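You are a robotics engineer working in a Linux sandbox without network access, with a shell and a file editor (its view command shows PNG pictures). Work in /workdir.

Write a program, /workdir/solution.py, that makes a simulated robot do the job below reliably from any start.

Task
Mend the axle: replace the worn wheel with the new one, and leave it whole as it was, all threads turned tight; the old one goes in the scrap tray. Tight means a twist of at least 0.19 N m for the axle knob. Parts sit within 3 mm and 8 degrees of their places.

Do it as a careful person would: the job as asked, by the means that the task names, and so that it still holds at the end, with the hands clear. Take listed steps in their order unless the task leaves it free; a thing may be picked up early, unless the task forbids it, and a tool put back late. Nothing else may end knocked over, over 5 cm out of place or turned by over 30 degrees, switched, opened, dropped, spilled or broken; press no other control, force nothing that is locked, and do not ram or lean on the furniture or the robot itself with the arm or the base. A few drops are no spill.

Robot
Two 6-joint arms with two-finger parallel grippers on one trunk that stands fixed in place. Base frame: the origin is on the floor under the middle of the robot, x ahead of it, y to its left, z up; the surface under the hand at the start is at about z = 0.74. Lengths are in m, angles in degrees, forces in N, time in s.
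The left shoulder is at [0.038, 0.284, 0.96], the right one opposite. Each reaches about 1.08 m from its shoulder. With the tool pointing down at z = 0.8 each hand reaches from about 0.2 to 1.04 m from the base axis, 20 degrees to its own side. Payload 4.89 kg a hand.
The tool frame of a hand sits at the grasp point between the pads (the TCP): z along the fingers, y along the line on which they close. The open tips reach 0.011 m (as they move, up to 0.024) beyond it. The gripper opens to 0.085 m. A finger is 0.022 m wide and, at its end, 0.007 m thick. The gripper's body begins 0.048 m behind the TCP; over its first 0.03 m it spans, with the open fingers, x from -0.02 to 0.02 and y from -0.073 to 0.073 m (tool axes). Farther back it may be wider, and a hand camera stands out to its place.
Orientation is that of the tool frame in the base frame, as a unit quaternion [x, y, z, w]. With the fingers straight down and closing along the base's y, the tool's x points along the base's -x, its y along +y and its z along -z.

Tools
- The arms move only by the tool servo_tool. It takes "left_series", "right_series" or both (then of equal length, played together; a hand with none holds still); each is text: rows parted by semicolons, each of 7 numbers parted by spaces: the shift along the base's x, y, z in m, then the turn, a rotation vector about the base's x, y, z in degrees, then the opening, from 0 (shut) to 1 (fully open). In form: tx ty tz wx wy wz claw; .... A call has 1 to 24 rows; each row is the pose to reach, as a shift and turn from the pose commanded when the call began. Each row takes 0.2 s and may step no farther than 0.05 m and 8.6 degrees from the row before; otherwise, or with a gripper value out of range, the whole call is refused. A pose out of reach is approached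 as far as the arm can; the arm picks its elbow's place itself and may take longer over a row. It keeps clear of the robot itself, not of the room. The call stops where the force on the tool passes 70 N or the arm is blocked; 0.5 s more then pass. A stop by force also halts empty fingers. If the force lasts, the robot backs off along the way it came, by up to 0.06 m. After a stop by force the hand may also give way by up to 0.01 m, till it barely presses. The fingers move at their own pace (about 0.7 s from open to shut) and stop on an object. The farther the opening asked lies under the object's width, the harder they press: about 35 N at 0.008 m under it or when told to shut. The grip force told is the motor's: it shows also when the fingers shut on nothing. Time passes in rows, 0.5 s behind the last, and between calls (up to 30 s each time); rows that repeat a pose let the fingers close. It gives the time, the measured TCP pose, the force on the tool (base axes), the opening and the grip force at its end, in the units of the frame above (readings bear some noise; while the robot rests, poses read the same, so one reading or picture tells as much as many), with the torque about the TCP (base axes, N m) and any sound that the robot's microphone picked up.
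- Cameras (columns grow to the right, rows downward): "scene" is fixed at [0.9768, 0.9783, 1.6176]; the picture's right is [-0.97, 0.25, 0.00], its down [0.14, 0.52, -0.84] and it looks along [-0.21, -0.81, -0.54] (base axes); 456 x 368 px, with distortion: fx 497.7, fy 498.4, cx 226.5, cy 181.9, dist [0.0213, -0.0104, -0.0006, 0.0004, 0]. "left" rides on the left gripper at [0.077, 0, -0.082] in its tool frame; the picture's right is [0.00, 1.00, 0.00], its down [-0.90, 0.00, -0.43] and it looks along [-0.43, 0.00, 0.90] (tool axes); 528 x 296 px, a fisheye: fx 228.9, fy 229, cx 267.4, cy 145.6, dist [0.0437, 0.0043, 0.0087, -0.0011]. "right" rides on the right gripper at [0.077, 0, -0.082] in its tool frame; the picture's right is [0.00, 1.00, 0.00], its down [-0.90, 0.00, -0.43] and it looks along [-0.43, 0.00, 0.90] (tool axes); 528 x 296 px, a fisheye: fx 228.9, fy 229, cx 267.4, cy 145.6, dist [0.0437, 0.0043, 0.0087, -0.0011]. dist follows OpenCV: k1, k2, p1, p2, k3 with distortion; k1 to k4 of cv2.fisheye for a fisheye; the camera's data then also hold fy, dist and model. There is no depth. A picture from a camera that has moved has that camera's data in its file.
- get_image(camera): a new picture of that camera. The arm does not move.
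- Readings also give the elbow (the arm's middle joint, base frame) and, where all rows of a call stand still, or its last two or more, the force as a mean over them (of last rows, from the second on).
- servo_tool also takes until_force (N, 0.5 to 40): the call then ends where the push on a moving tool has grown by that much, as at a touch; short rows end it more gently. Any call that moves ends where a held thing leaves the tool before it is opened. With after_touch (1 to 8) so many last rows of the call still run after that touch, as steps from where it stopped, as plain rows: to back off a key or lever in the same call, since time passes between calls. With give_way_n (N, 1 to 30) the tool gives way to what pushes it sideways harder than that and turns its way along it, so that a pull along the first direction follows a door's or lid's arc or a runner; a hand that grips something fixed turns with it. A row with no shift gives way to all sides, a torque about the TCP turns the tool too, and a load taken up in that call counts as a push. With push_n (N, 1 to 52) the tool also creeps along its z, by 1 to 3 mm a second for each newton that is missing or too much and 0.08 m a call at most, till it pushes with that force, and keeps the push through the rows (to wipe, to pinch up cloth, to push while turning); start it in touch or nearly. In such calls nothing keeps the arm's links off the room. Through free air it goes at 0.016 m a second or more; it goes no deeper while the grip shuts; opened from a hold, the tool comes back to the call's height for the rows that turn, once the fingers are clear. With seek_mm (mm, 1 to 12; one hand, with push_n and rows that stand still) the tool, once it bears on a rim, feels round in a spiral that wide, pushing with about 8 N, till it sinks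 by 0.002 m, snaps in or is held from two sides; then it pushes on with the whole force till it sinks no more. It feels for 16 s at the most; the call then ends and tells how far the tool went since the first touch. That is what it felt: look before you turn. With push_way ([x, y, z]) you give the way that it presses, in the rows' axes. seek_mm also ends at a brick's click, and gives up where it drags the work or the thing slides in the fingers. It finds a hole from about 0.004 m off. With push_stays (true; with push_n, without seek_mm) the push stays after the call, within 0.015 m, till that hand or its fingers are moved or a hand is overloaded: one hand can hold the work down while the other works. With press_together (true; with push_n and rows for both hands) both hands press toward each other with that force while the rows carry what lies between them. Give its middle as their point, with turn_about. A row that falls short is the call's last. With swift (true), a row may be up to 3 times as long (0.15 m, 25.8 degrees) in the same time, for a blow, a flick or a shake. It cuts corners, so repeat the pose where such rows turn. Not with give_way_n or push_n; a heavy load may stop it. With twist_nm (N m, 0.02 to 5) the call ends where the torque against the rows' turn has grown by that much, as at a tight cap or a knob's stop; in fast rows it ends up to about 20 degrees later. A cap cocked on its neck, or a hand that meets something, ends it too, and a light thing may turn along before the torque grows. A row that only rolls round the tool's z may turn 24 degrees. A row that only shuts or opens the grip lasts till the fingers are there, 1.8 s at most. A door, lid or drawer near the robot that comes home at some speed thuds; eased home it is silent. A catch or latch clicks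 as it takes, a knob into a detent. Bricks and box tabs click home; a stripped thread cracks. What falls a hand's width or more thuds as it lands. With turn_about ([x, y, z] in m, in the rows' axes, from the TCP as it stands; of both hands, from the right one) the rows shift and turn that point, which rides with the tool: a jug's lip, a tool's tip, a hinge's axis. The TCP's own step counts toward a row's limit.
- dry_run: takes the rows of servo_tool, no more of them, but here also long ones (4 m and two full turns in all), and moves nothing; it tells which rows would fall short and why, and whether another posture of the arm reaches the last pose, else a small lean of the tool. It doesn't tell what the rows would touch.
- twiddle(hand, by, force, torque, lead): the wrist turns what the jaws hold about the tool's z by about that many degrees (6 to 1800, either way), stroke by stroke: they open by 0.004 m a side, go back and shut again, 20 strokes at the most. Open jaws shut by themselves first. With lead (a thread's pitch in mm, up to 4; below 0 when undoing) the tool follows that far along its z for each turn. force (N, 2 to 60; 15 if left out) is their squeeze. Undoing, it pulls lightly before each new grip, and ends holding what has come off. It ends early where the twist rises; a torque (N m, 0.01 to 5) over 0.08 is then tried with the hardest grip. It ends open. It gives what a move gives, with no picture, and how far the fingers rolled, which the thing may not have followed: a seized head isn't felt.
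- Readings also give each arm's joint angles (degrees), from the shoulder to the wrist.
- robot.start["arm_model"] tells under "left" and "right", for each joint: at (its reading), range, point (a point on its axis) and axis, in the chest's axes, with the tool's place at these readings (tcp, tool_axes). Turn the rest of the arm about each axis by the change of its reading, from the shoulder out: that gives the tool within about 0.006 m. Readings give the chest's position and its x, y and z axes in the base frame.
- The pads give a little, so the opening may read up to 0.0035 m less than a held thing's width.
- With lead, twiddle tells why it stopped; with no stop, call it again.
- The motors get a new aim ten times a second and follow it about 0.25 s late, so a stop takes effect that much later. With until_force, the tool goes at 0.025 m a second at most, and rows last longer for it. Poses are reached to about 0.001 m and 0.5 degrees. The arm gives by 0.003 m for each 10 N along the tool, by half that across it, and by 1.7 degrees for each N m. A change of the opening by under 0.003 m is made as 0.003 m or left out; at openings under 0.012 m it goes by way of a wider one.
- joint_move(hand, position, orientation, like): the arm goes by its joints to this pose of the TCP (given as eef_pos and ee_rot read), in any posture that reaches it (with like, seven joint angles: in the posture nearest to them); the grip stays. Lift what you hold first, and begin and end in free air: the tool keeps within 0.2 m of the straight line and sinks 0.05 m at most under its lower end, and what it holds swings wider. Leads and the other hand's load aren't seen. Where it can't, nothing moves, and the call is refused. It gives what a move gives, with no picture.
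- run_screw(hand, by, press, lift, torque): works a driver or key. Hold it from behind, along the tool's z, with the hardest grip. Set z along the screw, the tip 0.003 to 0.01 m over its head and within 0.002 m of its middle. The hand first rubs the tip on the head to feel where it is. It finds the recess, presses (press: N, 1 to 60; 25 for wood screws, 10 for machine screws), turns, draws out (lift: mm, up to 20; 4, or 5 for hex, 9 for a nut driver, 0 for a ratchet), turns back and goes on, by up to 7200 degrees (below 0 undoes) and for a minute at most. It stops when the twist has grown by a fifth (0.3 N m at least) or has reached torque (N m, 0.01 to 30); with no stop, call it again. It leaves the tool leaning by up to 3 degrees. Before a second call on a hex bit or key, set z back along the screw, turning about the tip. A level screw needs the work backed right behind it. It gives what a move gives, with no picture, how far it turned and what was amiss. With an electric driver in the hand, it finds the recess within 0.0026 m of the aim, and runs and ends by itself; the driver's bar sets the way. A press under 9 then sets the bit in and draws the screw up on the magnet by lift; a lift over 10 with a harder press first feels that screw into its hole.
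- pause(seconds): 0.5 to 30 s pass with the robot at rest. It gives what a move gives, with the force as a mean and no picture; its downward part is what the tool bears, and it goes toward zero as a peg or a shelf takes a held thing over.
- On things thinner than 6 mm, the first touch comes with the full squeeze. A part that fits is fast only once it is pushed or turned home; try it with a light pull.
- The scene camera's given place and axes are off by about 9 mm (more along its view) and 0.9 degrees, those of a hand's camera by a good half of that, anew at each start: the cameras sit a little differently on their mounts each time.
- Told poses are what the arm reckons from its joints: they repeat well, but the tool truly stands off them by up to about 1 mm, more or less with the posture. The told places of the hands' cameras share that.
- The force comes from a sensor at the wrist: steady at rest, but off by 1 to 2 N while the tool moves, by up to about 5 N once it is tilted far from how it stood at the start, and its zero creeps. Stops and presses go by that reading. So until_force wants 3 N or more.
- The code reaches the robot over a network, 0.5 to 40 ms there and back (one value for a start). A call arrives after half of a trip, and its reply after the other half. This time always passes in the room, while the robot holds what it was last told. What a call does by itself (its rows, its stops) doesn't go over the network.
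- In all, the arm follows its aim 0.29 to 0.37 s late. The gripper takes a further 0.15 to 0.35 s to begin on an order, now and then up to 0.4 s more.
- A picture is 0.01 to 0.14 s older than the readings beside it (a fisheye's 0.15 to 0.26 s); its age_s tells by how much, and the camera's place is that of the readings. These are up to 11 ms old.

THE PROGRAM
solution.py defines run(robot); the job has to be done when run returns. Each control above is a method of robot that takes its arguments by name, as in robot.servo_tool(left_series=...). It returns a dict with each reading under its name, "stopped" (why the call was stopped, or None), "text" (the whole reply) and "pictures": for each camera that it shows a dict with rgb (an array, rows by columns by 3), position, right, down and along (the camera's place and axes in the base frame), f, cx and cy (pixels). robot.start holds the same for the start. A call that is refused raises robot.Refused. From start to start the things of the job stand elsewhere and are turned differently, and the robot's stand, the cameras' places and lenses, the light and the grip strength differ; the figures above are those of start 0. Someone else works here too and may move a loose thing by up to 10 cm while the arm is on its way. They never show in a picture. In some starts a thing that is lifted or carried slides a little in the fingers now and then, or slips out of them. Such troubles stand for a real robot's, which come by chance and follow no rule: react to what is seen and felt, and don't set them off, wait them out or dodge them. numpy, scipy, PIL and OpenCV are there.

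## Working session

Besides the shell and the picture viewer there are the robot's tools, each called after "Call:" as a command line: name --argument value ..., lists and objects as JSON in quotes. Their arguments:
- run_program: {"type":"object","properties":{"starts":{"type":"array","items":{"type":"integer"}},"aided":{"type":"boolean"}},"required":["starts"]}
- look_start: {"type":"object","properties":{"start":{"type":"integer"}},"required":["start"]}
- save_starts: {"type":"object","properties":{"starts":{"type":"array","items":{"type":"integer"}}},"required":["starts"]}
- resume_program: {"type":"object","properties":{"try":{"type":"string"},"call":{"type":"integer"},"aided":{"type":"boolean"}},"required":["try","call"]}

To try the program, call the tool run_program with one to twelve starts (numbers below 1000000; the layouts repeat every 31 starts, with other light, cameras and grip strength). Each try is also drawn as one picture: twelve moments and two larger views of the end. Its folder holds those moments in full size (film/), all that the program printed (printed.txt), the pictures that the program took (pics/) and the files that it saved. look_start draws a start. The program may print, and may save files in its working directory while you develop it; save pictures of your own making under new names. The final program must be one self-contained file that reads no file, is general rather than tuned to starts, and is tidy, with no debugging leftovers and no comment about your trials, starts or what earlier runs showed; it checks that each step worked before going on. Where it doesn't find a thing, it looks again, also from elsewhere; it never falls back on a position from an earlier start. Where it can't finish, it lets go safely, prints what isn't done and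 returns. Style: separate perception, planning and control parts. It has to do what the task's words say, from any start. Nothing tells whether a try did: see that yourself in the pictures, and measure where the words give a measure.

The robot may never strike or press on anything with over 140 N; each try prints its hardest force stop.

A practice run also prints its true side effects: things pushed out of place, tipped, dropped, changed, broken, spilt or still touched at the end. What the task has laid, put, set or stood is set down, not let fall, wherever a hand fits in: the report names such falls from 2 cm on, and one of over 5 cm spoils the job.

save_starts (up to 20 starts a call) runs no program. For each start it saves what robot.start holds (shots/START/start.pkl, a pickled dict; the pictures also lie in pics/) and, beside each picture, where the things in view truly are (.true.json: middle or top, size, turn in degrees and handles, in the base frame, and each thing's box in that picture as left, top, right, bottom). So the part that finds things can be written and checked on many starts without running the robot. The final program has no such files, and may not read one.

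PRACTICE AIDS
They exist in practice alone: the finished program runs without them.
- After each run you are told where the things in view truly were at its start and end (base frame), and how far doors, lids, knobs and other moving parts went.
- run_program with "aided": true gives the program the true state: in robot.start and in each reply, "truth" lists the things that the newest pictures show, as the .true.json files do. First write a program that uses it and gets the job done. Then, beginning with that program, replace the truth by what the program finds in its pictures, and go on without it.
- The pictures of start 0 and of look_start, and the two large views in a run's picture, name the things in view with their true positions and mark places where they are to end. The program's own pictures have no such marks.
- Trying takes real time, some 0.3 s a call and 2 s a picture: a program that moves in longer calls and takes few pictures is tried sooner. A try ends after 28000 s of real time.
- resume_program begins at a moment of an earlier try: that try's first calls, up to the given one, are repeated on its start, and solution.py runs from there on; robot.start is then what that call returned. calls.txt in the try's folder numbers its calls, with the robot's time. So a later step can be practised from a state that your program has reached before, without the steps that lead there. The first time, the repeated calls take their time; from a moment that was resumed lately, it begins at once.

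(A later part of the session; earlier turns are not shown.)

View /workdir/v/h.png

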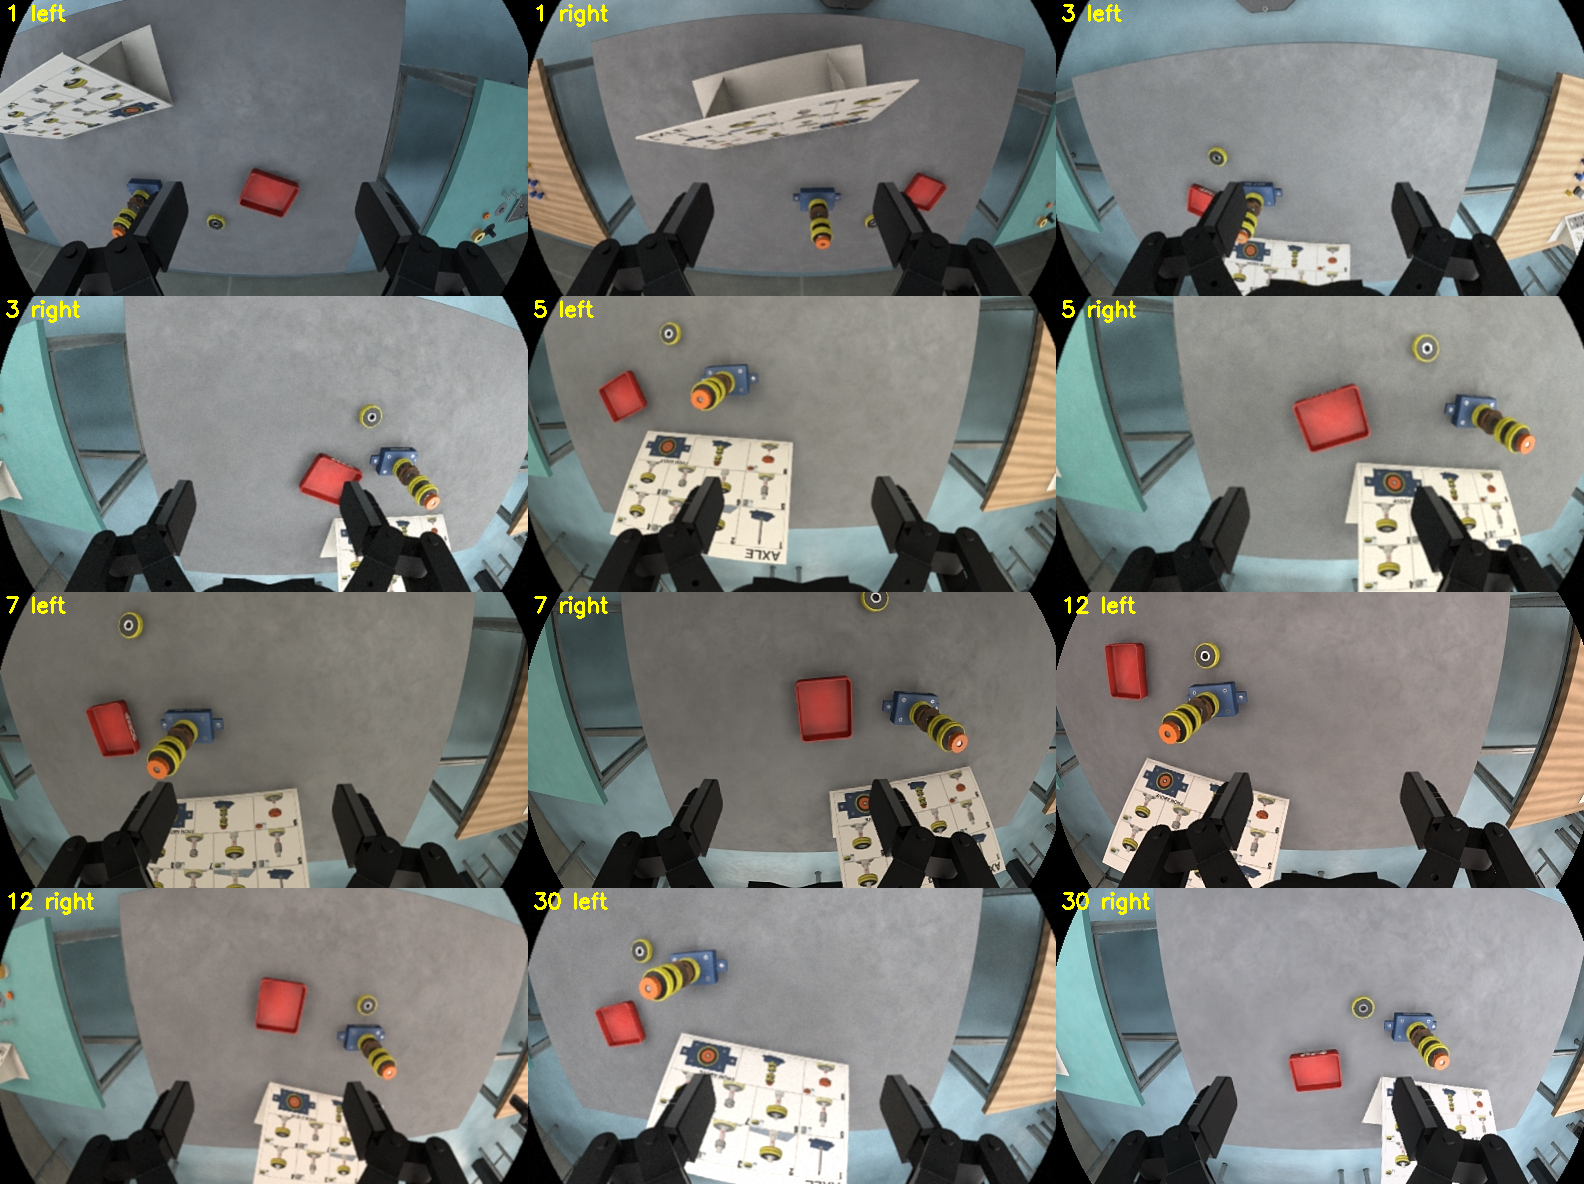

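```bash
cd /workdir; cat > lib0.py <<'E'
import numpy as np, cv2, pickle, time
from scipy.spatial.transform import Rotation as Rot
DOWN=Rot.from_quat([0,1,0,0])
def ori(yaw=0,pitch=0):
    # pitch>0: fingers lean forward (toward +x before yaw)
    return Rot.from_euler('z',yaw,degrees=True)*Rot.from_euler('y',-pitch,degrees=True)*DOWN
class Arm:
    def __init__(s,robot,side):
        s.r=robot;s.side=side;s.last=robot.start;s.claw=min(1,robot.start[side+'_width']/0.085);s.n=0
    @property
    def p(s): return np.array(s.last[s.side+'_eef_pos'])
    @property
    def R(s): return Rot.from_quat(s.last[s.side+'_ee_rot'])
    def rows(s,rows,**kw):
        t='; '.join(' '.join('%.5f'%v for v in r) for r in rows)
        s.last=s.r.servo_tool(**{s.side+'_series':t},**kw)
        return s.last
    def go(s,p=None,R=None,claw=None,step=0.04,rstep=8,**kw):
        if claw is not None: s.claw=claw
        p=s.p if p is None else np.array(p,float); R=s.R if R is None else R
        while True:
            d=p-s.p; w=(R*s.R.inv()).as_rotvec(degrees=True)
            n=max(1,int(np.ceil(max(np.linalg.norm(d)/step,np.linalg.norm(w)/rstep))))
            m=min(n,24)
            r=s.rows([[*(d*k/n),*(w*k/n),s.claw] for k in range(1,m+1)],**kw)
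            if n<=24 or r['stopped']: return r
    def pic(s,name,cam=None):
        r=s.r.get_image(camera=cam or s.side)
        p=r['pictures'][cam or s.side]
        pickle.dump((p,{k:v for k,v in r.items() if k!='pictures'}),open(name+'.pkl','wb'))
        cv2.imwrite(name+'.png',p['rgb'][:,:,::-1])
        return p
E
cat lib0.py > solution.py; cat >> solution.py <<'E'
def run(robot):
    L=Arm(robot,'left')
    print(robot.start['truth'])
    r=L.go([0.6,0.2,1.1]); print(r['text'], r.keys(), list(r['pictures']))
    L.pic('a_above')
    r=L.go([0.6,0.2,0.96]); print(r['text'])
    L.pic('a_near')
    L.go([0.6,0.2,1.05])
    L.go([0.50,0.2,1.05])
    r=L.go([0.50,0.2,0.86],ori(0,30)); print(r['text'])
    L.pic('a_side')
    r=L.go([0.53,0.2,0.83],ori(0,45)); print(r['text'])
    L.pic('a_side2')
    L.go([0.476,0.2,0.95],ori())
    L.go([0.476,0.061,0.95],ori())
    L.go([0.476,0.061,0.79],ori())
    L.pic('a_wheel')
    L.go([0.476,0.061,1.05],ori())
    for i,y in enumerate((0.22,0.1,-0.02)):
        L.go([0.72,y,1.0],ori(0,30))
        L.pic('a_leaf%d'%i)
E
```

```text
(no output)
```

Call:
run_program --starts '[5]' --aided true

```text
start 5: the program ran to its end; ended at 20 s after 21 calls; force stops 0; side effects: none; picture: runs/003_start5/film.png
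truly, at the start (base frame, m): wheel middle [0.6, 0.2, 0.789], turned -90.0 degrees; wheel middle [0.476, 0.061, 0.749], turned 3.0 degrees; long spacer middle [0.6, 0.2, 0.844], turned -90.0 degrees; wheel middle [0.6, 0.2, 0.867], turned -90.0 degrees; wheel middle [0.6, 0.2, 0.899], turned -90.0 degrees; axle knob middle [0.6, 0.2, 0.918], turned -90.0 degrees; worn wheel middle [0.6, 0.2, 0.821], turned -90.0 degrees; scrap tray top [0.623, -0.121, 0.744], turned -72.0 degrees; scrap tray middle [0.623, -0.121, 0.755], turned -72.0 degrees
truly, at the end (base frame, m): wheel middle [0.6, 0.2, 0.789], turned -90.0 degrees; wheel middle [0.476, 0.061, 0.749], turned 3.0 degrees; long spacer middle [0.6, 0.2, 0.844], turned -90.0 degrees; wheel middle [0.6, 0.2, 0.867], turned -90.0 degrees; wheel middle [0.6, 0.2, 0.899], turned -90.0 degrees; axle knob middle [0.6, 0.2, 0.918], turned -90.0 degrees; worn wheel middle [0.6, 0.2, 0.821], turned -90.0 degrees; scrap tray top [0.623, -0.121, 0.744], turned -72.0 degrees; axle leaflet middle [0.846, 0.137, 0.873], turned -95.0 degrees; scrap tray middle [0.623, -0.121, 0.755], turned -72.0 degrees
ight_ft_force', 'right_wrist_torque', 'right_width', 'right_grasp_force', 'right_joint angles', 'right_elbow', "left joints allow a turn about the tool's z of", 'chest position', 'chest axes', 'truth', 'pictures']) []
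t: 3.2
left_eef_pos: [0.6003, 0.1997, 0.9605]
left_ee_rot: [0.0, 1.0, 0.0, -0.001]
left_ft_force: [0.1, -0.1, 0.3]
left_wrist_torque: [-0.02, 0.01, 0.03]
left_width: 0.0851
left_grasp_force: 0.1
left_joint angles: [8.9, 15.5, 0.0, 99.7, 115.1, 90.0, 8.9]
left_elbow: [0.171, 0.3961, 1.3701]
right_eef_pos: [0.5446, -0.133, 1.1115]
right_ee_rot: [0.0, 1.0, 0.0, -0.001]
right_ft_force: [0.2, -0.1, 0.0]
right_wrist_torque: [0.02, 0.03, 0.01]
right_width: 0.0851
right_grasp_force: 0.2
right_joint angles: [16.9, 7.6, 0.0, 86.5, 94.0, 90.0, 16.9]
right_elbow: [0.112, -0.397, 1.381]
left joints allow a turn about the tool's z of: [180.0, -160.0]
chest position: [-0.0001, -0.0001, 0.9602]
chest axes: [[1.0, 0.0, -0.0001], [0.0, 1.0, 0.0], [0.0001, 0.0, 1.0]]
t: 7.5
left_eef_pos: [0.5002, 0.1997, 0.8605]
left_ee_rot: [-0.001, 0.967, -0.001, 0.255]
left_ft_force: [0.3, -1.0, 0.1]
left_wrist_torque: [0.2, 0.0, 0.16]
left_width: 0.0851
left_grasp_force: 0.1
left_joint angles: [14.3, 13.8, 0.0, 139.5, 182.1, 97.0, 12.6]
left_elbow: [0.156, 0.3881, 1.3731]
right_eef_pos: [0.5446, -0.1331, 1.1115]
right_ee_rot: [0.0, 1.0, 0.0, 0.0]
right_ft_force: [0.8, 0.0, 0.1]
right_wrist_torque: [-0.01, 0.11, 0.0]
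right_width: 0.0851
right_grasp_force: 0.0
right_joint angles: [16.9, 7.6, 0.0, 86.5, 94.0, 90.0, 16.9]
right_elbow: [0.112, -0.397, 1.381]
left joints allow a turn about the tool's z of: [180.0, -160.0]
chest position: [-0.0002, -0.0001, 0.9602]
chest axes: [[1.0, 0.0, -0.0001], [0.0, 1.0, 0.0], [0.0001, 0.0, 1.0]]
t: 8.6
left_eef_pos: [0.5298, 0.2001, 0.8296]
left_ee_rot: [0.0, 0.924, 0.001, 0.383]
left_ft_force: [-0.4, -1.6, 0.7]
left_wrist_torque: [0.23, -0.05, 0.3]
left_width: 0.0851
left_grasp_force: 0.1
left_joint angles: [15.2, 32.0, 0.0, 140.9, 216.9, 100.8, 10.8]
left_elbow: [0.276, 0.3541, 1.32]
right_eef_pos: [0.5446, -0.133, 1.1115]
right_ee_rot: [0.0, 1.0, 0.0, 0.0]
right_ft_force: [0.8, -0.5, 0.0]
right_wrist_torque: [0.07, 0.11, 0.0]
right_width: 0.0851
right_grasp_force: 0.1
right_joint angles: [16.9, 7.6, 0.0, 86.5, 94.0, 90.0, 16.9]
right_elbow: [0.112, -0.397, 1.381]
left joints allow a turn about the tool's z of: [180.0, -160.0]
chest position: [-0.0001, -0.0002, 0.9602]
chest axes: [[1.0, 0.0, -0.0001], [0.0, 1.0, 0.0], [0.0001, 0.0, 1.0]]
```

```bash
cd /workdir; ls runs/003_start5 runs/003_start5/*/; cat runs/003_start5/calls.txt | cut -c1-200; cat > m.py <<'E'
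import sys,cv2,numpy as np
# m.py out scale cols files...
out=sys.argv[1];sc=float(sys.argv[2]);cols=int(sys.argv[3])
ims=[]
for f in sys.argv[4:]:
    im=cv2.imread(f); im=cv2.resize(im,None,fx=sc,fy=sc,interpolation=cv2.INTER_CUBIC)
    cv2.putText(im,f.split('/')[-1][:-4],(5,15),0,0.5,(0,255,255),1); ims.append(im)
h=max(i.shape[0] for i in ims);w=max(i.shape[1] for i in ims)
ims=[np.pad(i,((0,h-i.shape[0]),(0,w-i.shape[1]),(0,0))) for i in ims]
while len(ims)%cols: ims.append(ims[0]*0)
cv2.imwrite(out,np.vstack([np.hstack(ims[k:k+cols]) for k in range(0,len(ims),cols)]))
E
D=runs/003_start5; python3 m.py v/a.png 1.8 2 $D/a_near.png $D/a_side.png $D/a_side2.png $D/a_wheel.png;  python3 m.py v/b.png 1.8 2 $D/a_leaf?.png $D/a_above.png
```

```text
runs/003_start5:
a_above.pkl
a_above.png
a_leaf0.pkl
a_leaf0.png
a_leaf1.pkl
a_leaf1.png
a_leaf2.pkl
a_leaf2.png
a_near.pkl
a_near.png
a_side.pkl
a_side.png
a_side2.pkl
a_side2.png
a_wheel.pkl
a_wheel.png
calls.txt
film
film.png
pics
printed.txt
solution.py

runs/003_start5/film/:
00_0s.png
01_0s.png
02_6s.png
03_6s.png
04_6s.png
05_12s.png
06_12s.png
07_18s.png
08_18s.png
09_18s.png
10_20s.png
11_20s.png

runs/003_start5/pics/:
000_left.json
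000_left.png
000_right.json
000_right.png
000_scene.json
000_scene.png
002_left.json
002_left.png
004_left.json
004_left.png
009_left.json
009_left.png
011_left.json
011_left.png
016_left.json
016_left.png
020_left.json
020_left.png
022_left.json
022_left.png
024_left.json
024_left.png
1 1.7 s servo_tool
2 1.7 s get_image
3 3.2 s servo_tool
4 3.2 s get_image
5 4.5 s servo_tool
6 5.8 s servo_tool
7 7.5 s servo_tool
8 7.5 s get_image
9 8.6 s servo_tool
10 8.6 s get_image
11 10.5 s servo_tool
12 11.9 s servo_tool
13 13.4 s servo_tool
14 13.4 s get_image
15 15.5 s servo_tool
16 17.8 s servo_tool
17 17.8 s get_image
18 19.1 s servo_tool
19 19.1 s get_image
20 20.4 s servo_tool
21 20.4 s get_image
```

View /workdir/v/a.png

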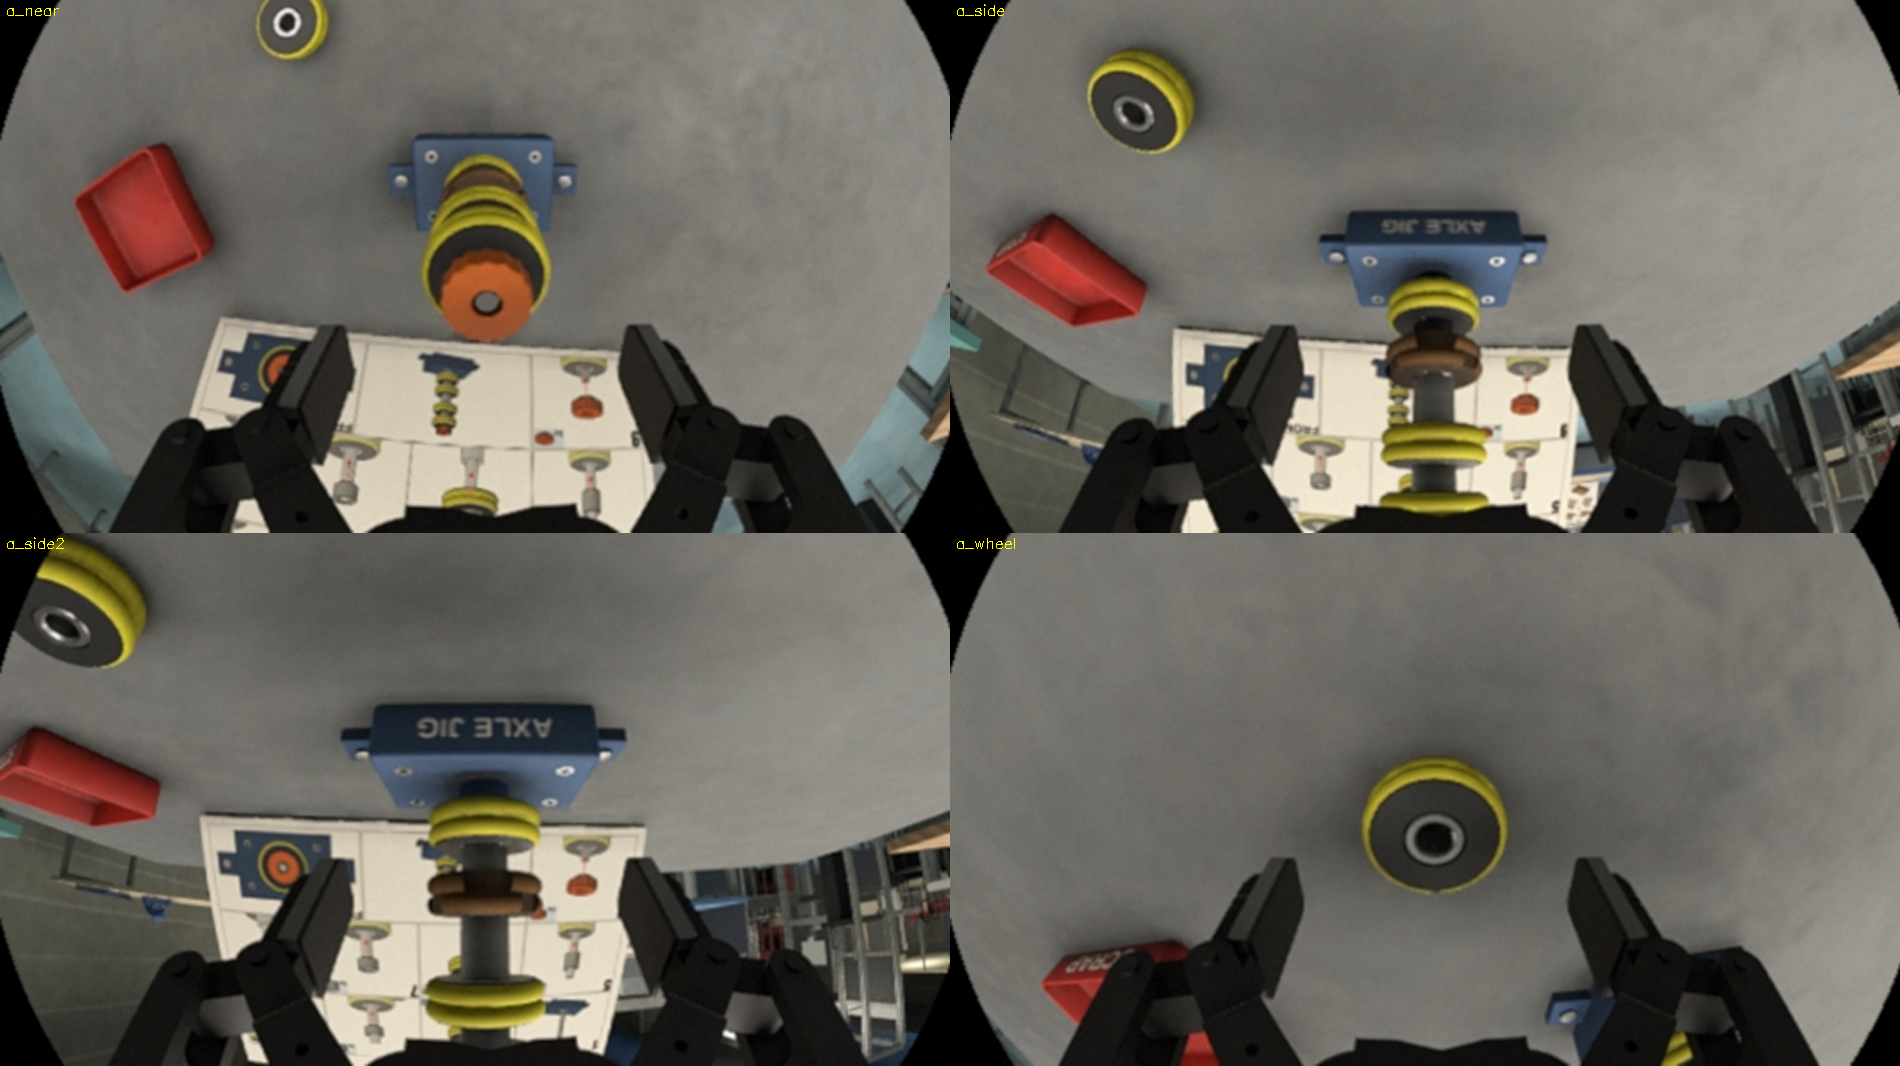

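View /workdir/v/b.png

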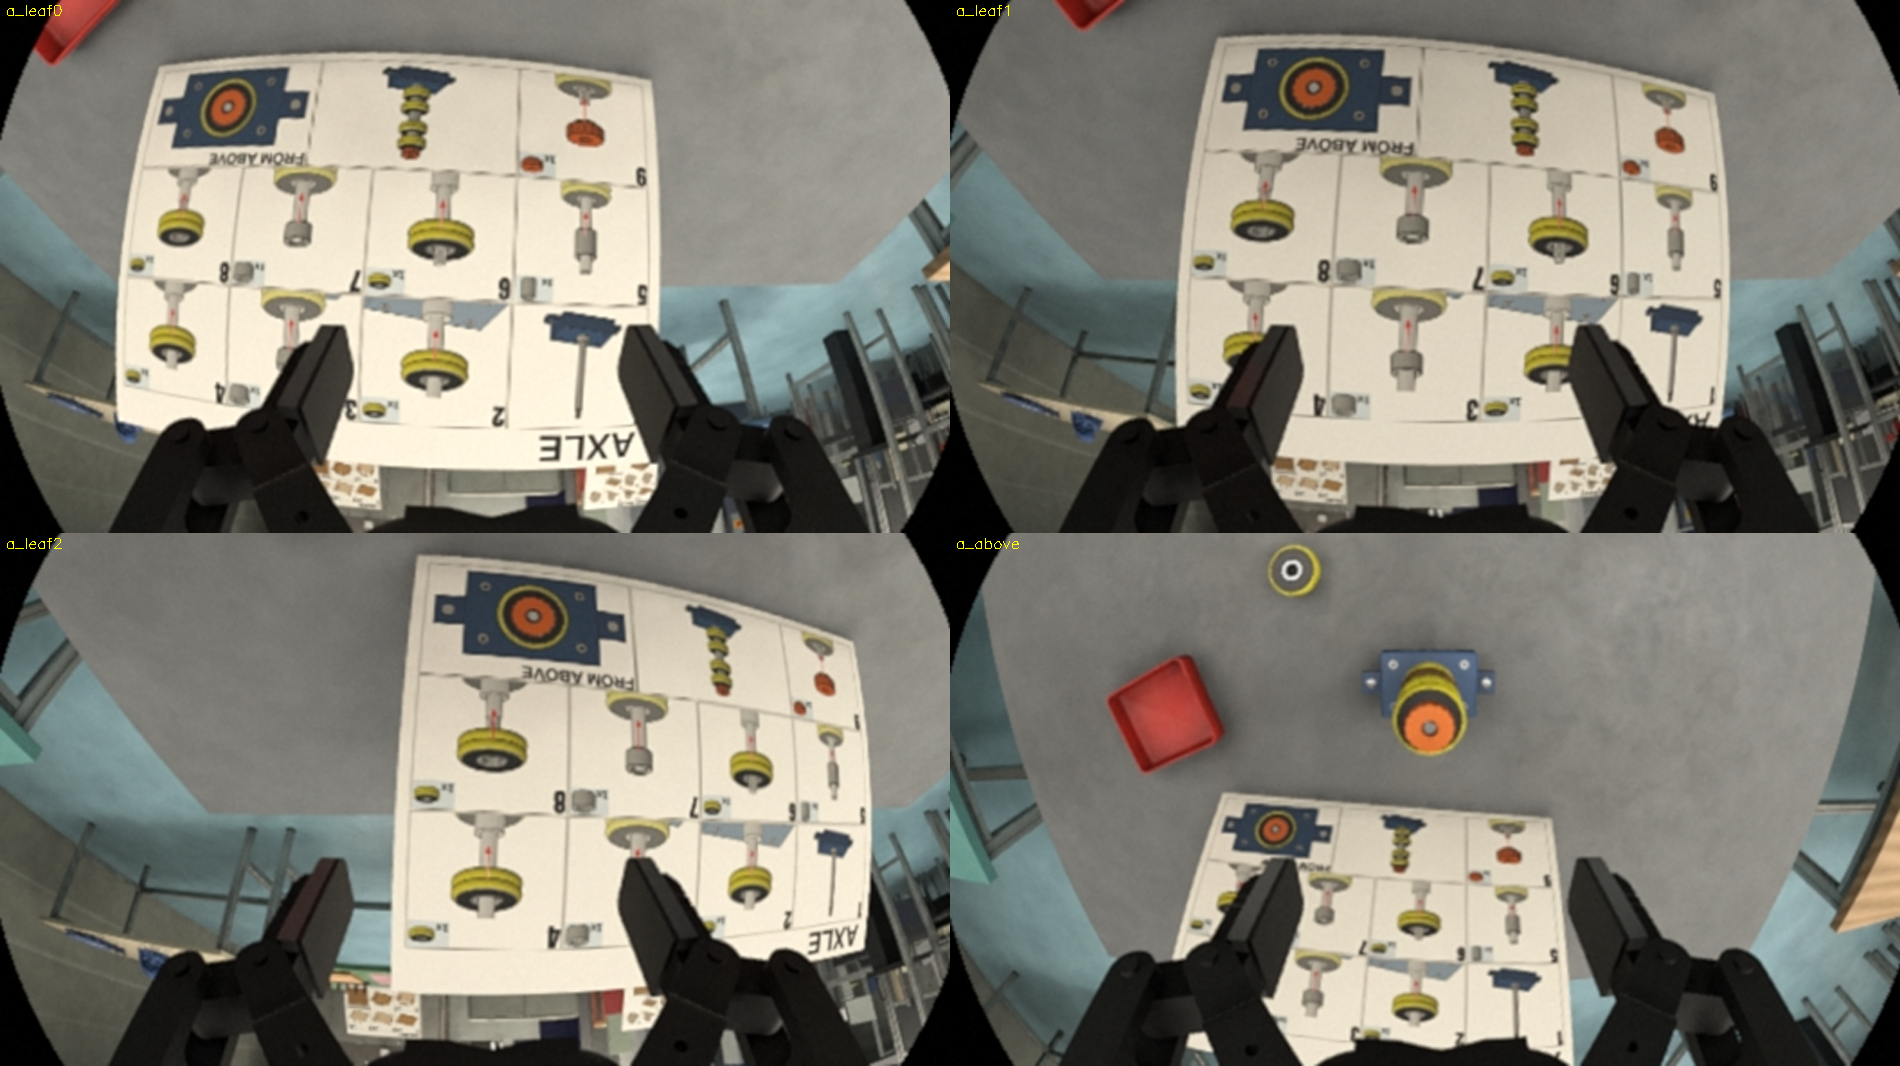

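```bash
cd /workdir; cat >> lib0.py <<'E'
def brief(r,side,tag=''):
    first=[l for l in r['text'].split('\n') if not any(l.startswith(k) for k in ('t:','left_','right_','chest','left joints','right joints'))]
    print(tag,'t',r['t'],'p',r[side+'_eef_pos'],'q',r[side+'_ee_rot'],'F',r[side+'_ft_force'],'T',r[side+'_wrist_torque'],'w',r[side+'_width'],'g',r[side+'_grasp_force'],'stop',r['stopped'],first)
def tr(r,*names):
    for t in r.get('truth',[]):
        if t['name'] in names: print('    ',t['name'],t.get('centre'),t['yaw'],t.get('tilt'))
E
cat lib0.py > solution.py; cat >> solution.py <<'E'
def run(robot):
    L=Arm(robot,'left')
    L.go([0.6,0.2,1.0],claw=0.6)
    r=L.go([0.6,0.2,0.935]); brief(r,'left','over')
    L.pic('b_0')
    r=L.go([0.6,0.2,0.9325]); brief(r,'left','over')
    r=L.go(claw=0.3); brief(r,'left','grip')
    L.pic('b_1'); L.pic('b_1s','scene')
    for i in range(5):
        r=robot.twiddle(hand='left',by=-360,force=30,lead=-1.5,torque=0.6); L.last=r; brief(r,'left','tw'); print(r.keys())
        L.pic('b_t%d'%i); 
        r=robot.get_image(camera='scene'); tr(r,'axle knob')
        if r['left_width']<0.037: break
E
```

```text
(no output)
```

Call:
run_program --starts '[5]' --aided true

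```text
start 5: the program crashed; ended at 47 s after 10 calls; force stops 0; side effects: none; picture: runs/004_start5/film.png
truly, at the start (base frame, m): wheel middle [0.6, 0.2, 0.789], turned -90.0 degrees; wheel middle [0.476, 0.061, 0.749], turned 3.0 degrees; long spacer middle [0.6, 0.2, 0.844], turned -90.0 degrees; wheel middle [0.6, 0.2, 0.867], turned -90.0 degrees; wheel middle [0.6, 0.2, 0.899], turned -90.0 degrees; axle knob middle [0.6, 0.2, 0.918], turned -90.0 degrees; worn wheel middle [0.6, 0.2, 0.821], turned -90.0 degrees; scrap tray top [0.623, -0.121, 0.744], turned -72.0 degrees; scrap tray middle [0.623, -0.121, 0.755], turned -72.0 degrees
truly, at the end (base frame, m): wheel middle [0.6, 0.2, 0.789], turned -90.0 degrees; wheel middle [0.476, 0.061, 0.749], turned 3.0 degrees; long spacer middle [0.6, 0.2, 0.844], turned -90.0 degrees; wheel middle [0.6, 0.2, 0.867], turned -90.0 degrees; wheel middle [0.6, 0.2, 0.899], turned -90.0 degrees; axle knob middle [0.6, 0.2, 0.919], turned -90.0 degrees; worn wheel middle [0.6, 0.2, 0.821], turned -90.0 degrees; scrap tray top [0.623, -0.121, 0.744], turned -72.0 degrees; axle leaflet middle [0.846, 0.137, 0.873], turned -95.0 degrees; scrap tray middle [0.623, -0.121, 0.755], turned -72.0 degrees
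over t 3.2 p [0.6002, 0.2001, 0.9351] q [0.0, 1.0, 0.0, -0.001] F [0.1, -0.2, 0.4] T [0.01, 0.01, 0.04] w 0.0511 g 0.1 stop None []
over t 4.1 p [0.6, 0.1999, 0.9325] q [0.0, 1.0, 0.0, 0.0] F [-0.1, 0.3, 0.6] T [-0.06, -0.02, 0.03] w 0.0511 g 0.1 stop None []
grip t 6.0 p [0.5999, 0.2003, 0.9326] q [0.0, 1.0, 0.001, 0.0] F [0.3, 0.5, 0.4] T [-0.03, 0.02, 0.04] w 0.034 g 35.2 stop None []
tw t 46.9 p [0.6, 0.2007, 0.9343] q [0.003, 1.0, -0.002, 0.001] F [-0.3, 0.2, -0.6] T [-0.05, -0.04, 0.01] w 0.0503 g 0.2 stop None ['fingers rolled: -360.0', 'strokes: 4']
dict_keys(['stopped', 'text', 't', 'left_eef_pos', 'left_ee_rot', 'left_ft_force', 'left_mean force', 'left_wrist_torque', 'left_width', 'left_grasp_force', 'left_joint angles', 'left_elbow', 'right_eef_pos', 'right_ee_rot', 'right_ft_force', 'right_mean force', 'right_wrist_torque', 'right_width', 'right_grasp_force', 'right_joint angles', 'right_elbow', 'chest position', 'chest axes', 'fingers rolled', 'strokes', 'truth', 'pictures'])
     axle knob [0.6, 0.2, 0.919] -90.0 0
Traceback (most recent call last):
  File "solution.py", line 51, in run
    if r['left_width']<0.037: break
       ~^^^^^^^^^^^^^^
KeyError: 'left_width'
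```

```bash
cd /workdir; D=runs/004_start5; cat $D/calls.txt; python3 m.py v/a.png 1.6 2 $D/b_0.png $D/b_1.png $D/b_t0.png $D/b_1s.png; cat lib0.py > solution.py; cat >> solution.py <<'E'
def run(robot):
    L=Arm(robot,'left')
    for i in range(8):
        r=robot.twiddle(hand='left',by=-360,force=30,lead=-1.5,torque=0.6); L.last=r; brief(r,'left','tw')
        r2=robot.get_image(camera='scene'); tr(r2,'axle knob')
        if r['left_width']<0.037: break
    L.claw=0.3
    L.pic('c_off')
    r=L.go(L.p+[0,0,0.02]); brief(r,'left','up')
    L.pic('c_up')
    r=L.go(L.p+[0,0.1,0.0]); brief(r,'left','side')
    L.pic('c_side')
E
```

```text
1 2.1 s servo_tool
2 3.2 s servo_tool
3 3.2 s get_image
4 4.1 s servo_tool
5 6.0 s servo_tool
6 6.0 s get_image
7 6.1 s get_image
8 46.9 s twiddle
9 46.9 s get_image
10 47.0 s get_image
```

View /workdir/v/a.png

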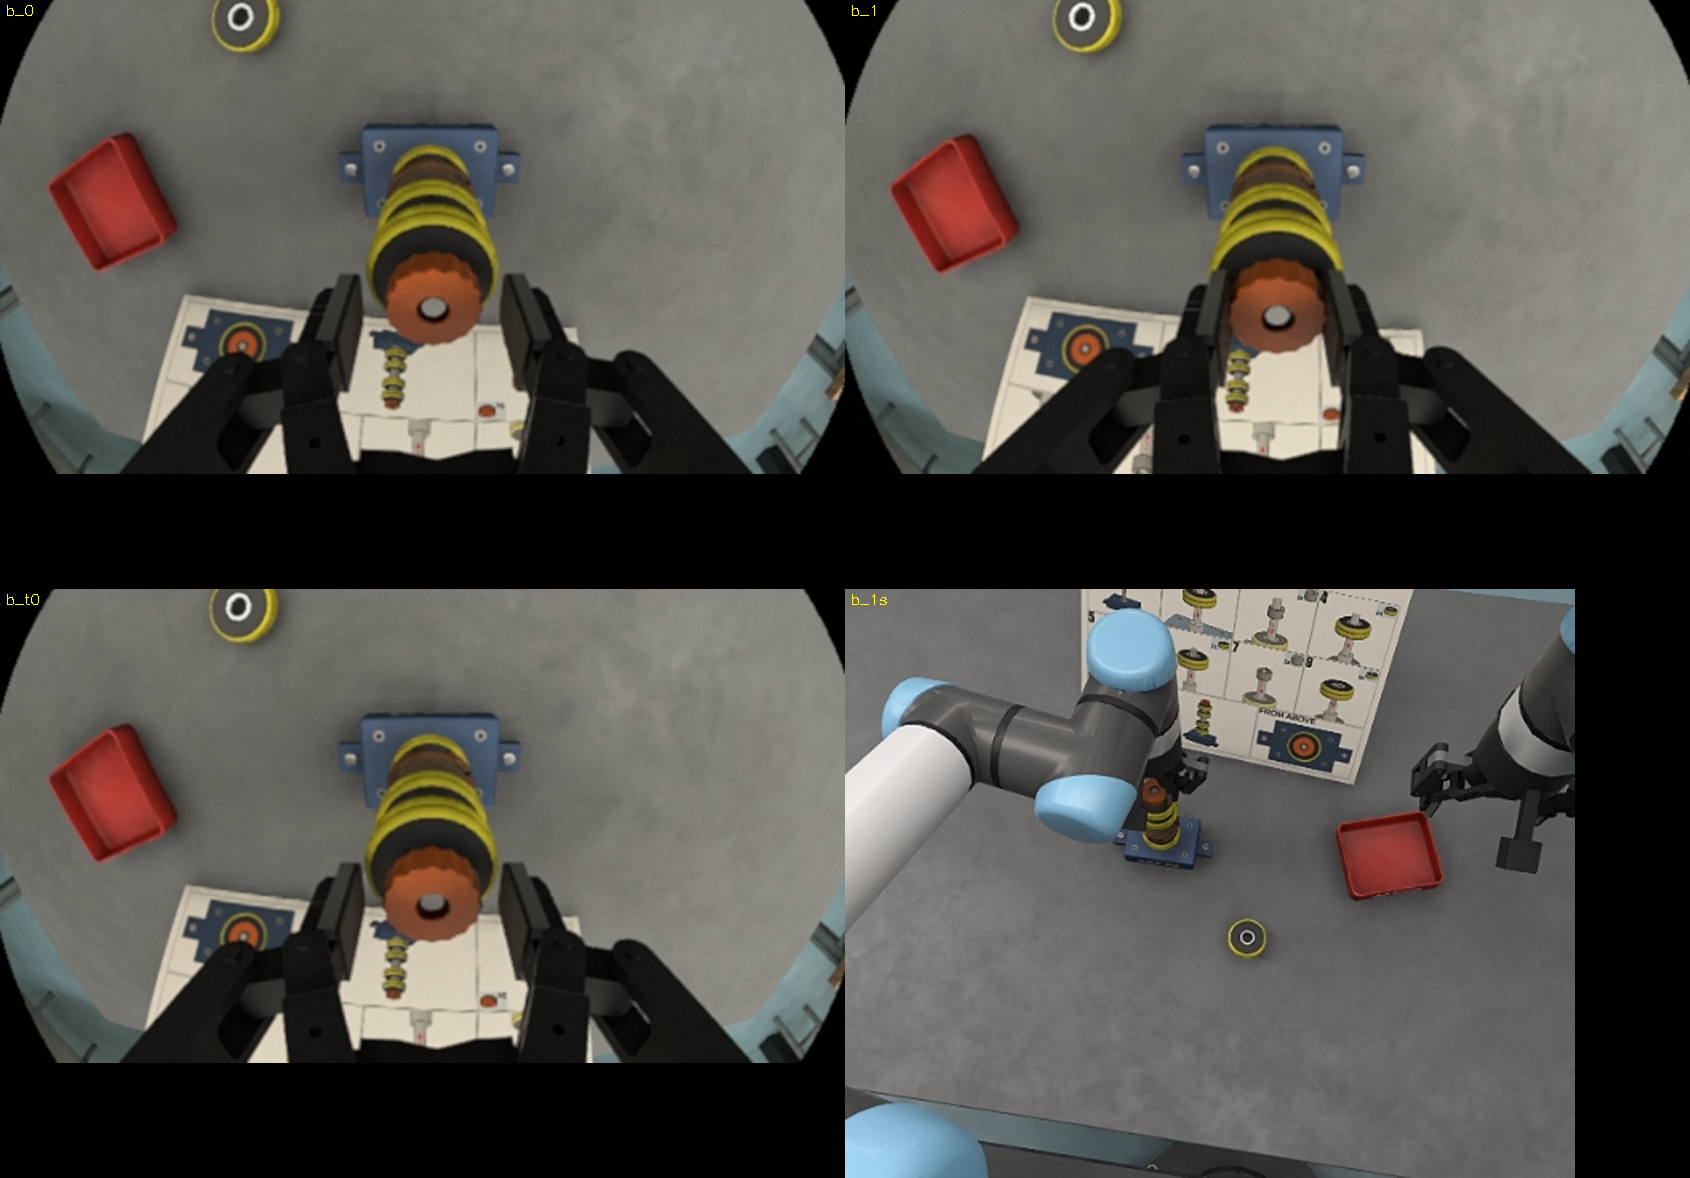

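Call:
resume_program --try "004_start5" --call 8 --aided true

```text
start 5: the program ran to its end; ended at 250 s after 15 calls; force stops 0; side effects: wa knob is still touched; picture: runs/005_start5/film.png
truly, at the start (base frame, m): wheel middle [0.6, 0.2, 0.789], turned -90.0 degrees; wheel middle [0.476, 0.061, 0.749], turned 3.0 degrees; long spacer middle [0.6, 0.2, 0.844], turned -90.0 degrees; wheel middle [0.6, 0.2, 0.867], turned -90.0 degrees; wheel middle [0.6, 0.2, 0.899], turned -90.0 degrees; axle knob middle [0.6, 0.2, 0.918], turned -90.0 degrees; worn wheel middle [0.6, 0.2, 0.821], turned -90.0 degrees; scrap tray top [0.623, -0.121, 0.744], turned -72.0 degrees; scrap tray middle [0.623, -0.121, 0.755], turned -72.0 degrees
truly, at the end (base frame, m): wheel middle [0.6, 0.2, 0.789], turned -90.0 degrees; wheel middle [0.476, 0.061, 0.749], turned 3.0 degrees; long spacer middle [0.6, 0.2, 0.844], turned -90.0 degrees; wheel middle [0.6, 0.2, 0.867], turned -90.0 degrees; wheel middle [0.6, 0.2, 0.899], turned -90.0 degrees; axle knob middle [0.6, 0.3, 0.952], turned -90.0 degrees; worn wheel middle [0.6, 0.2, 0.821], turned -90.0 degrees; scrap tray top [0.623, -0.121, 0.744], turned -72.0 degrees; axle leaflet middle [0.846, 0.137, 0.873], turned -95.0 degrees; scrap tray middle [0.623, -0.121, 0.755], turned -72.0 degrees
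tw t 87.7 p [0.5993, 0.2005, 0.9361] q [0.007, 1.0, -0.005, 0.004] F [-0.1, 0.2, 0.0] T [-0.04, -0.02, 0.01] w 0.0503 g 0.1 stop None ['fingers rolled: -360.0', 'strokes: 4']
     axle knob [0.6, 0.2, 0.921] -91.0 0
tw t 128.2 p [0.5998, 0.2007, 0.9378] q [0.01, 1.0, -0.009, 0.005] F [0.1, 0.5, -0.3] T [-0.11, 0.0, 0.01] w 0.0503 g 0.1 stop None ['fingers rolled: -360.0', 'strokes: 4']
     axle knob [0.6, 0.2, 0.922] -91.0 0
tw t 169.7 p [0.6003, 0.2007, 0.9393] q [0.011, 1.0, -0.005, 0.007] F [0.2, -0.1, -0.2] T [0.0, 0.0, 0.02] w 0.0503 g 0.0 stop None ['fingers rolled: -360.0', 'strokes: 4']
     axle knob [0.6, 0.2, 0.924] -90.0 0
tw t 210.2 p [0.5998, 0.2009, 0.9412] q [0.017, 1.0, -0.007, 0.01] F [-0.4, 0.1, 0.3] T [-0.03, -0.07, 0.03] w 0.0503 g 0.0 stop None ['fingers rolled: -360.0', 'strokes: 4']
     axle knob [0.6, 0.2, 0.925] -91.0 0
tw t 248.2 p [0.5997, 0.2009, 0.948] q [0.018, 1.0, -0.012, 0.012] F [0.2, 0.1, -0.1] T [-0.04, 0.01, 0.01] w 0.034 g 35.7 stop it has come off its thread and is still held ['fingers rolled: -360.0', 'strokes: 4', 'stopped: it has come off its thread and is still held']
     axle knob [0.6, 0.2, 0.932] -90.0 1
up t 249.2 p [0.5998, 0.2009, 0.9681] q [0.018, 1.0, -0.012, 0.012] F [0.3, 0.3, -0.5] T [-0.08, 0.03, 0.02] w 0.034 g 35.0 stop None []
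side t 250.4 p [0.5999, 0.3006, 0.9683] q [0.018, 1.0, -0.013, 0.012] F [0.3, -0.7, -0.1] T [0.09, 0.03, 0.04] w 0.034 g 35.3 stop None []
```

```bash
cd /workdir; D=runs/005_start5; cat $D/calls.txt | tail -12; python3 m.py v/a.png 1.8 2 $D/c_off.png $D/c_up.png $D/c_side.png
```

```text
12 128.2 s get_image
13 169.7 s twiddle
14 169.7 s get_image
15 210.2 s twiddle
16 210.2 s get_image
17 248.2 s twiddle
18 248.2 s get_image
19 248.2 s get_image
20 249.2 s servo_tool
21 249.2 s get_image
22 250.4 s servo_tool
23 250.4 s get_image
```

View /workdir/v/a.png

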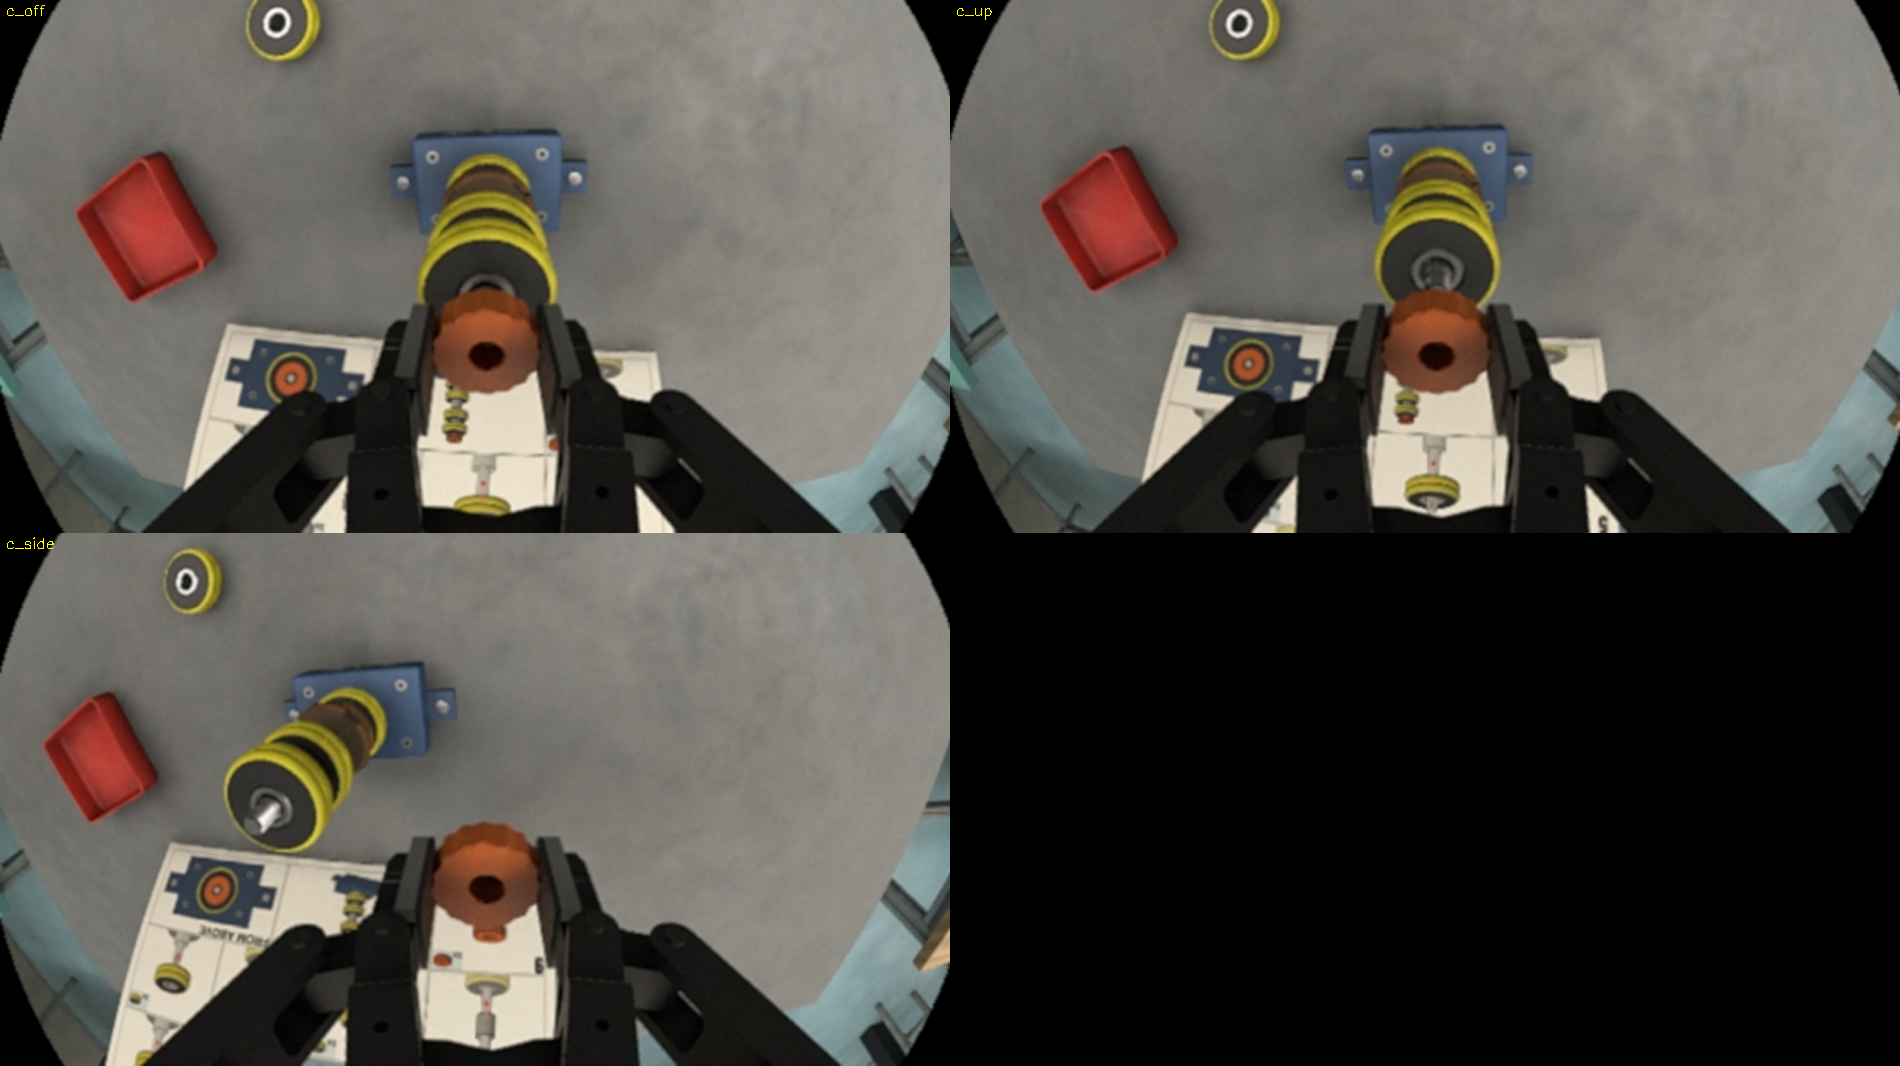

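```bash
cd /workdir; cat >> lib0.py <<'E'
def tip(w): return 0.011+np.sqrt(0.0575**2-(w/2-0.0055)**2)-0.044
def grasp_pose(xy,zb,w,yaw,pitch,gap=0.002):
    th=np.radians(pitch);R=ori(yaw,pitch)
    low=0.011*np.sin(th)+tip(w)*np.cos(th)
    h=(tip(w)*np.sin(th)-0.011*np.cos(th)+0.003) if pitch else 0
    f=np.array([np.cos(np.radians(yaw)),np.sin(np.radians(yaw)),0])
    return np.array([xy[0],xy[1],zb+gap+low])-h*f,R
E
cat lib0.py > solution.py; cat >> solution.py <<'E'
def run(robot):
    L=Arm(robot,'left'); Rr=Arm(robot,'right'); L.claw=0.3
    A=(0.6,0.2); B=lambda r,t:brief(r,'left',t)
    def put(xy,w,yaw,pitch,name):
        p,R=grasp_pose(xy,0.74,w,yaw,pitch)
        L.go([p[0],p[1],L.p[2]],R); L.go(p+[0,0,0.008],R)
        B(L.go(p-[0,0,0.005],R,until_force=4,step=0.003),'touch '+name); print('   expected z',p[2])
        L.go(claw=(w+0.016)/0.085)
        L.pic('d_%s_put'%name)
        L.go(L.p+[0,0,0.04]); L.pic('d_%s_put_up'%name)
        L.go([*L.p[:2],0.97])
    put((0.5,0.36),0.034,0,0,'knob')
    for name,zb,w,yaw,pitch,spot in (('w3',0.89,0.052,0,0,(0.6,0.36)),('ss',0.876,0.022,0,0,(0.5,0.45)),('w2',0.858,0.052,-45,35,(0.7,0.36)),('ls',0.83,0.022,-45,35,(0.6,0.47)),('worn',0.812,0.052,-45,35,(0.45,0.2))):
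        p,R=grasp_pose(A,zb,w,yaw,pitch)
        L.go([p[0],p[1],0.97],R,claw=(w+0.02)/0.085)
        L.pic('d_%s_above'%name)
        B(L.go(p,R,step=0.02),'at '+name)
        L.pic('d_%s_at'%name)
        B(L.go(claw=(w-0.012)/0.085),'grip')
        L.pic('d_%s_grip'%name)
        if name=='worn':
            Rr.last=L.last
            Rr.go([0.42,-0.05,1.1]); Rr.go([0.45,0.05,0.92],ori(45,40)); Rr.pic('d_look'); Rr.pic('d_look_s','scene'); Rr.go([0.42,-0.05,1.1],ori());Rr.go([0.42,-0.3,1.1],ori())
        B(L.go(p+[0,0,0.93-zb],R,step=0.01),'lifted')
        L.pic('d_%s_lift'%name)
        put(spot,w,yaw,pitch,name)
    L.go([0.55,0.4,1.0],ori()); L.pic('d_all')
    r=robot.get_image(camera='scene'); print(r['truth'])
E
```

```text
(no output)
```

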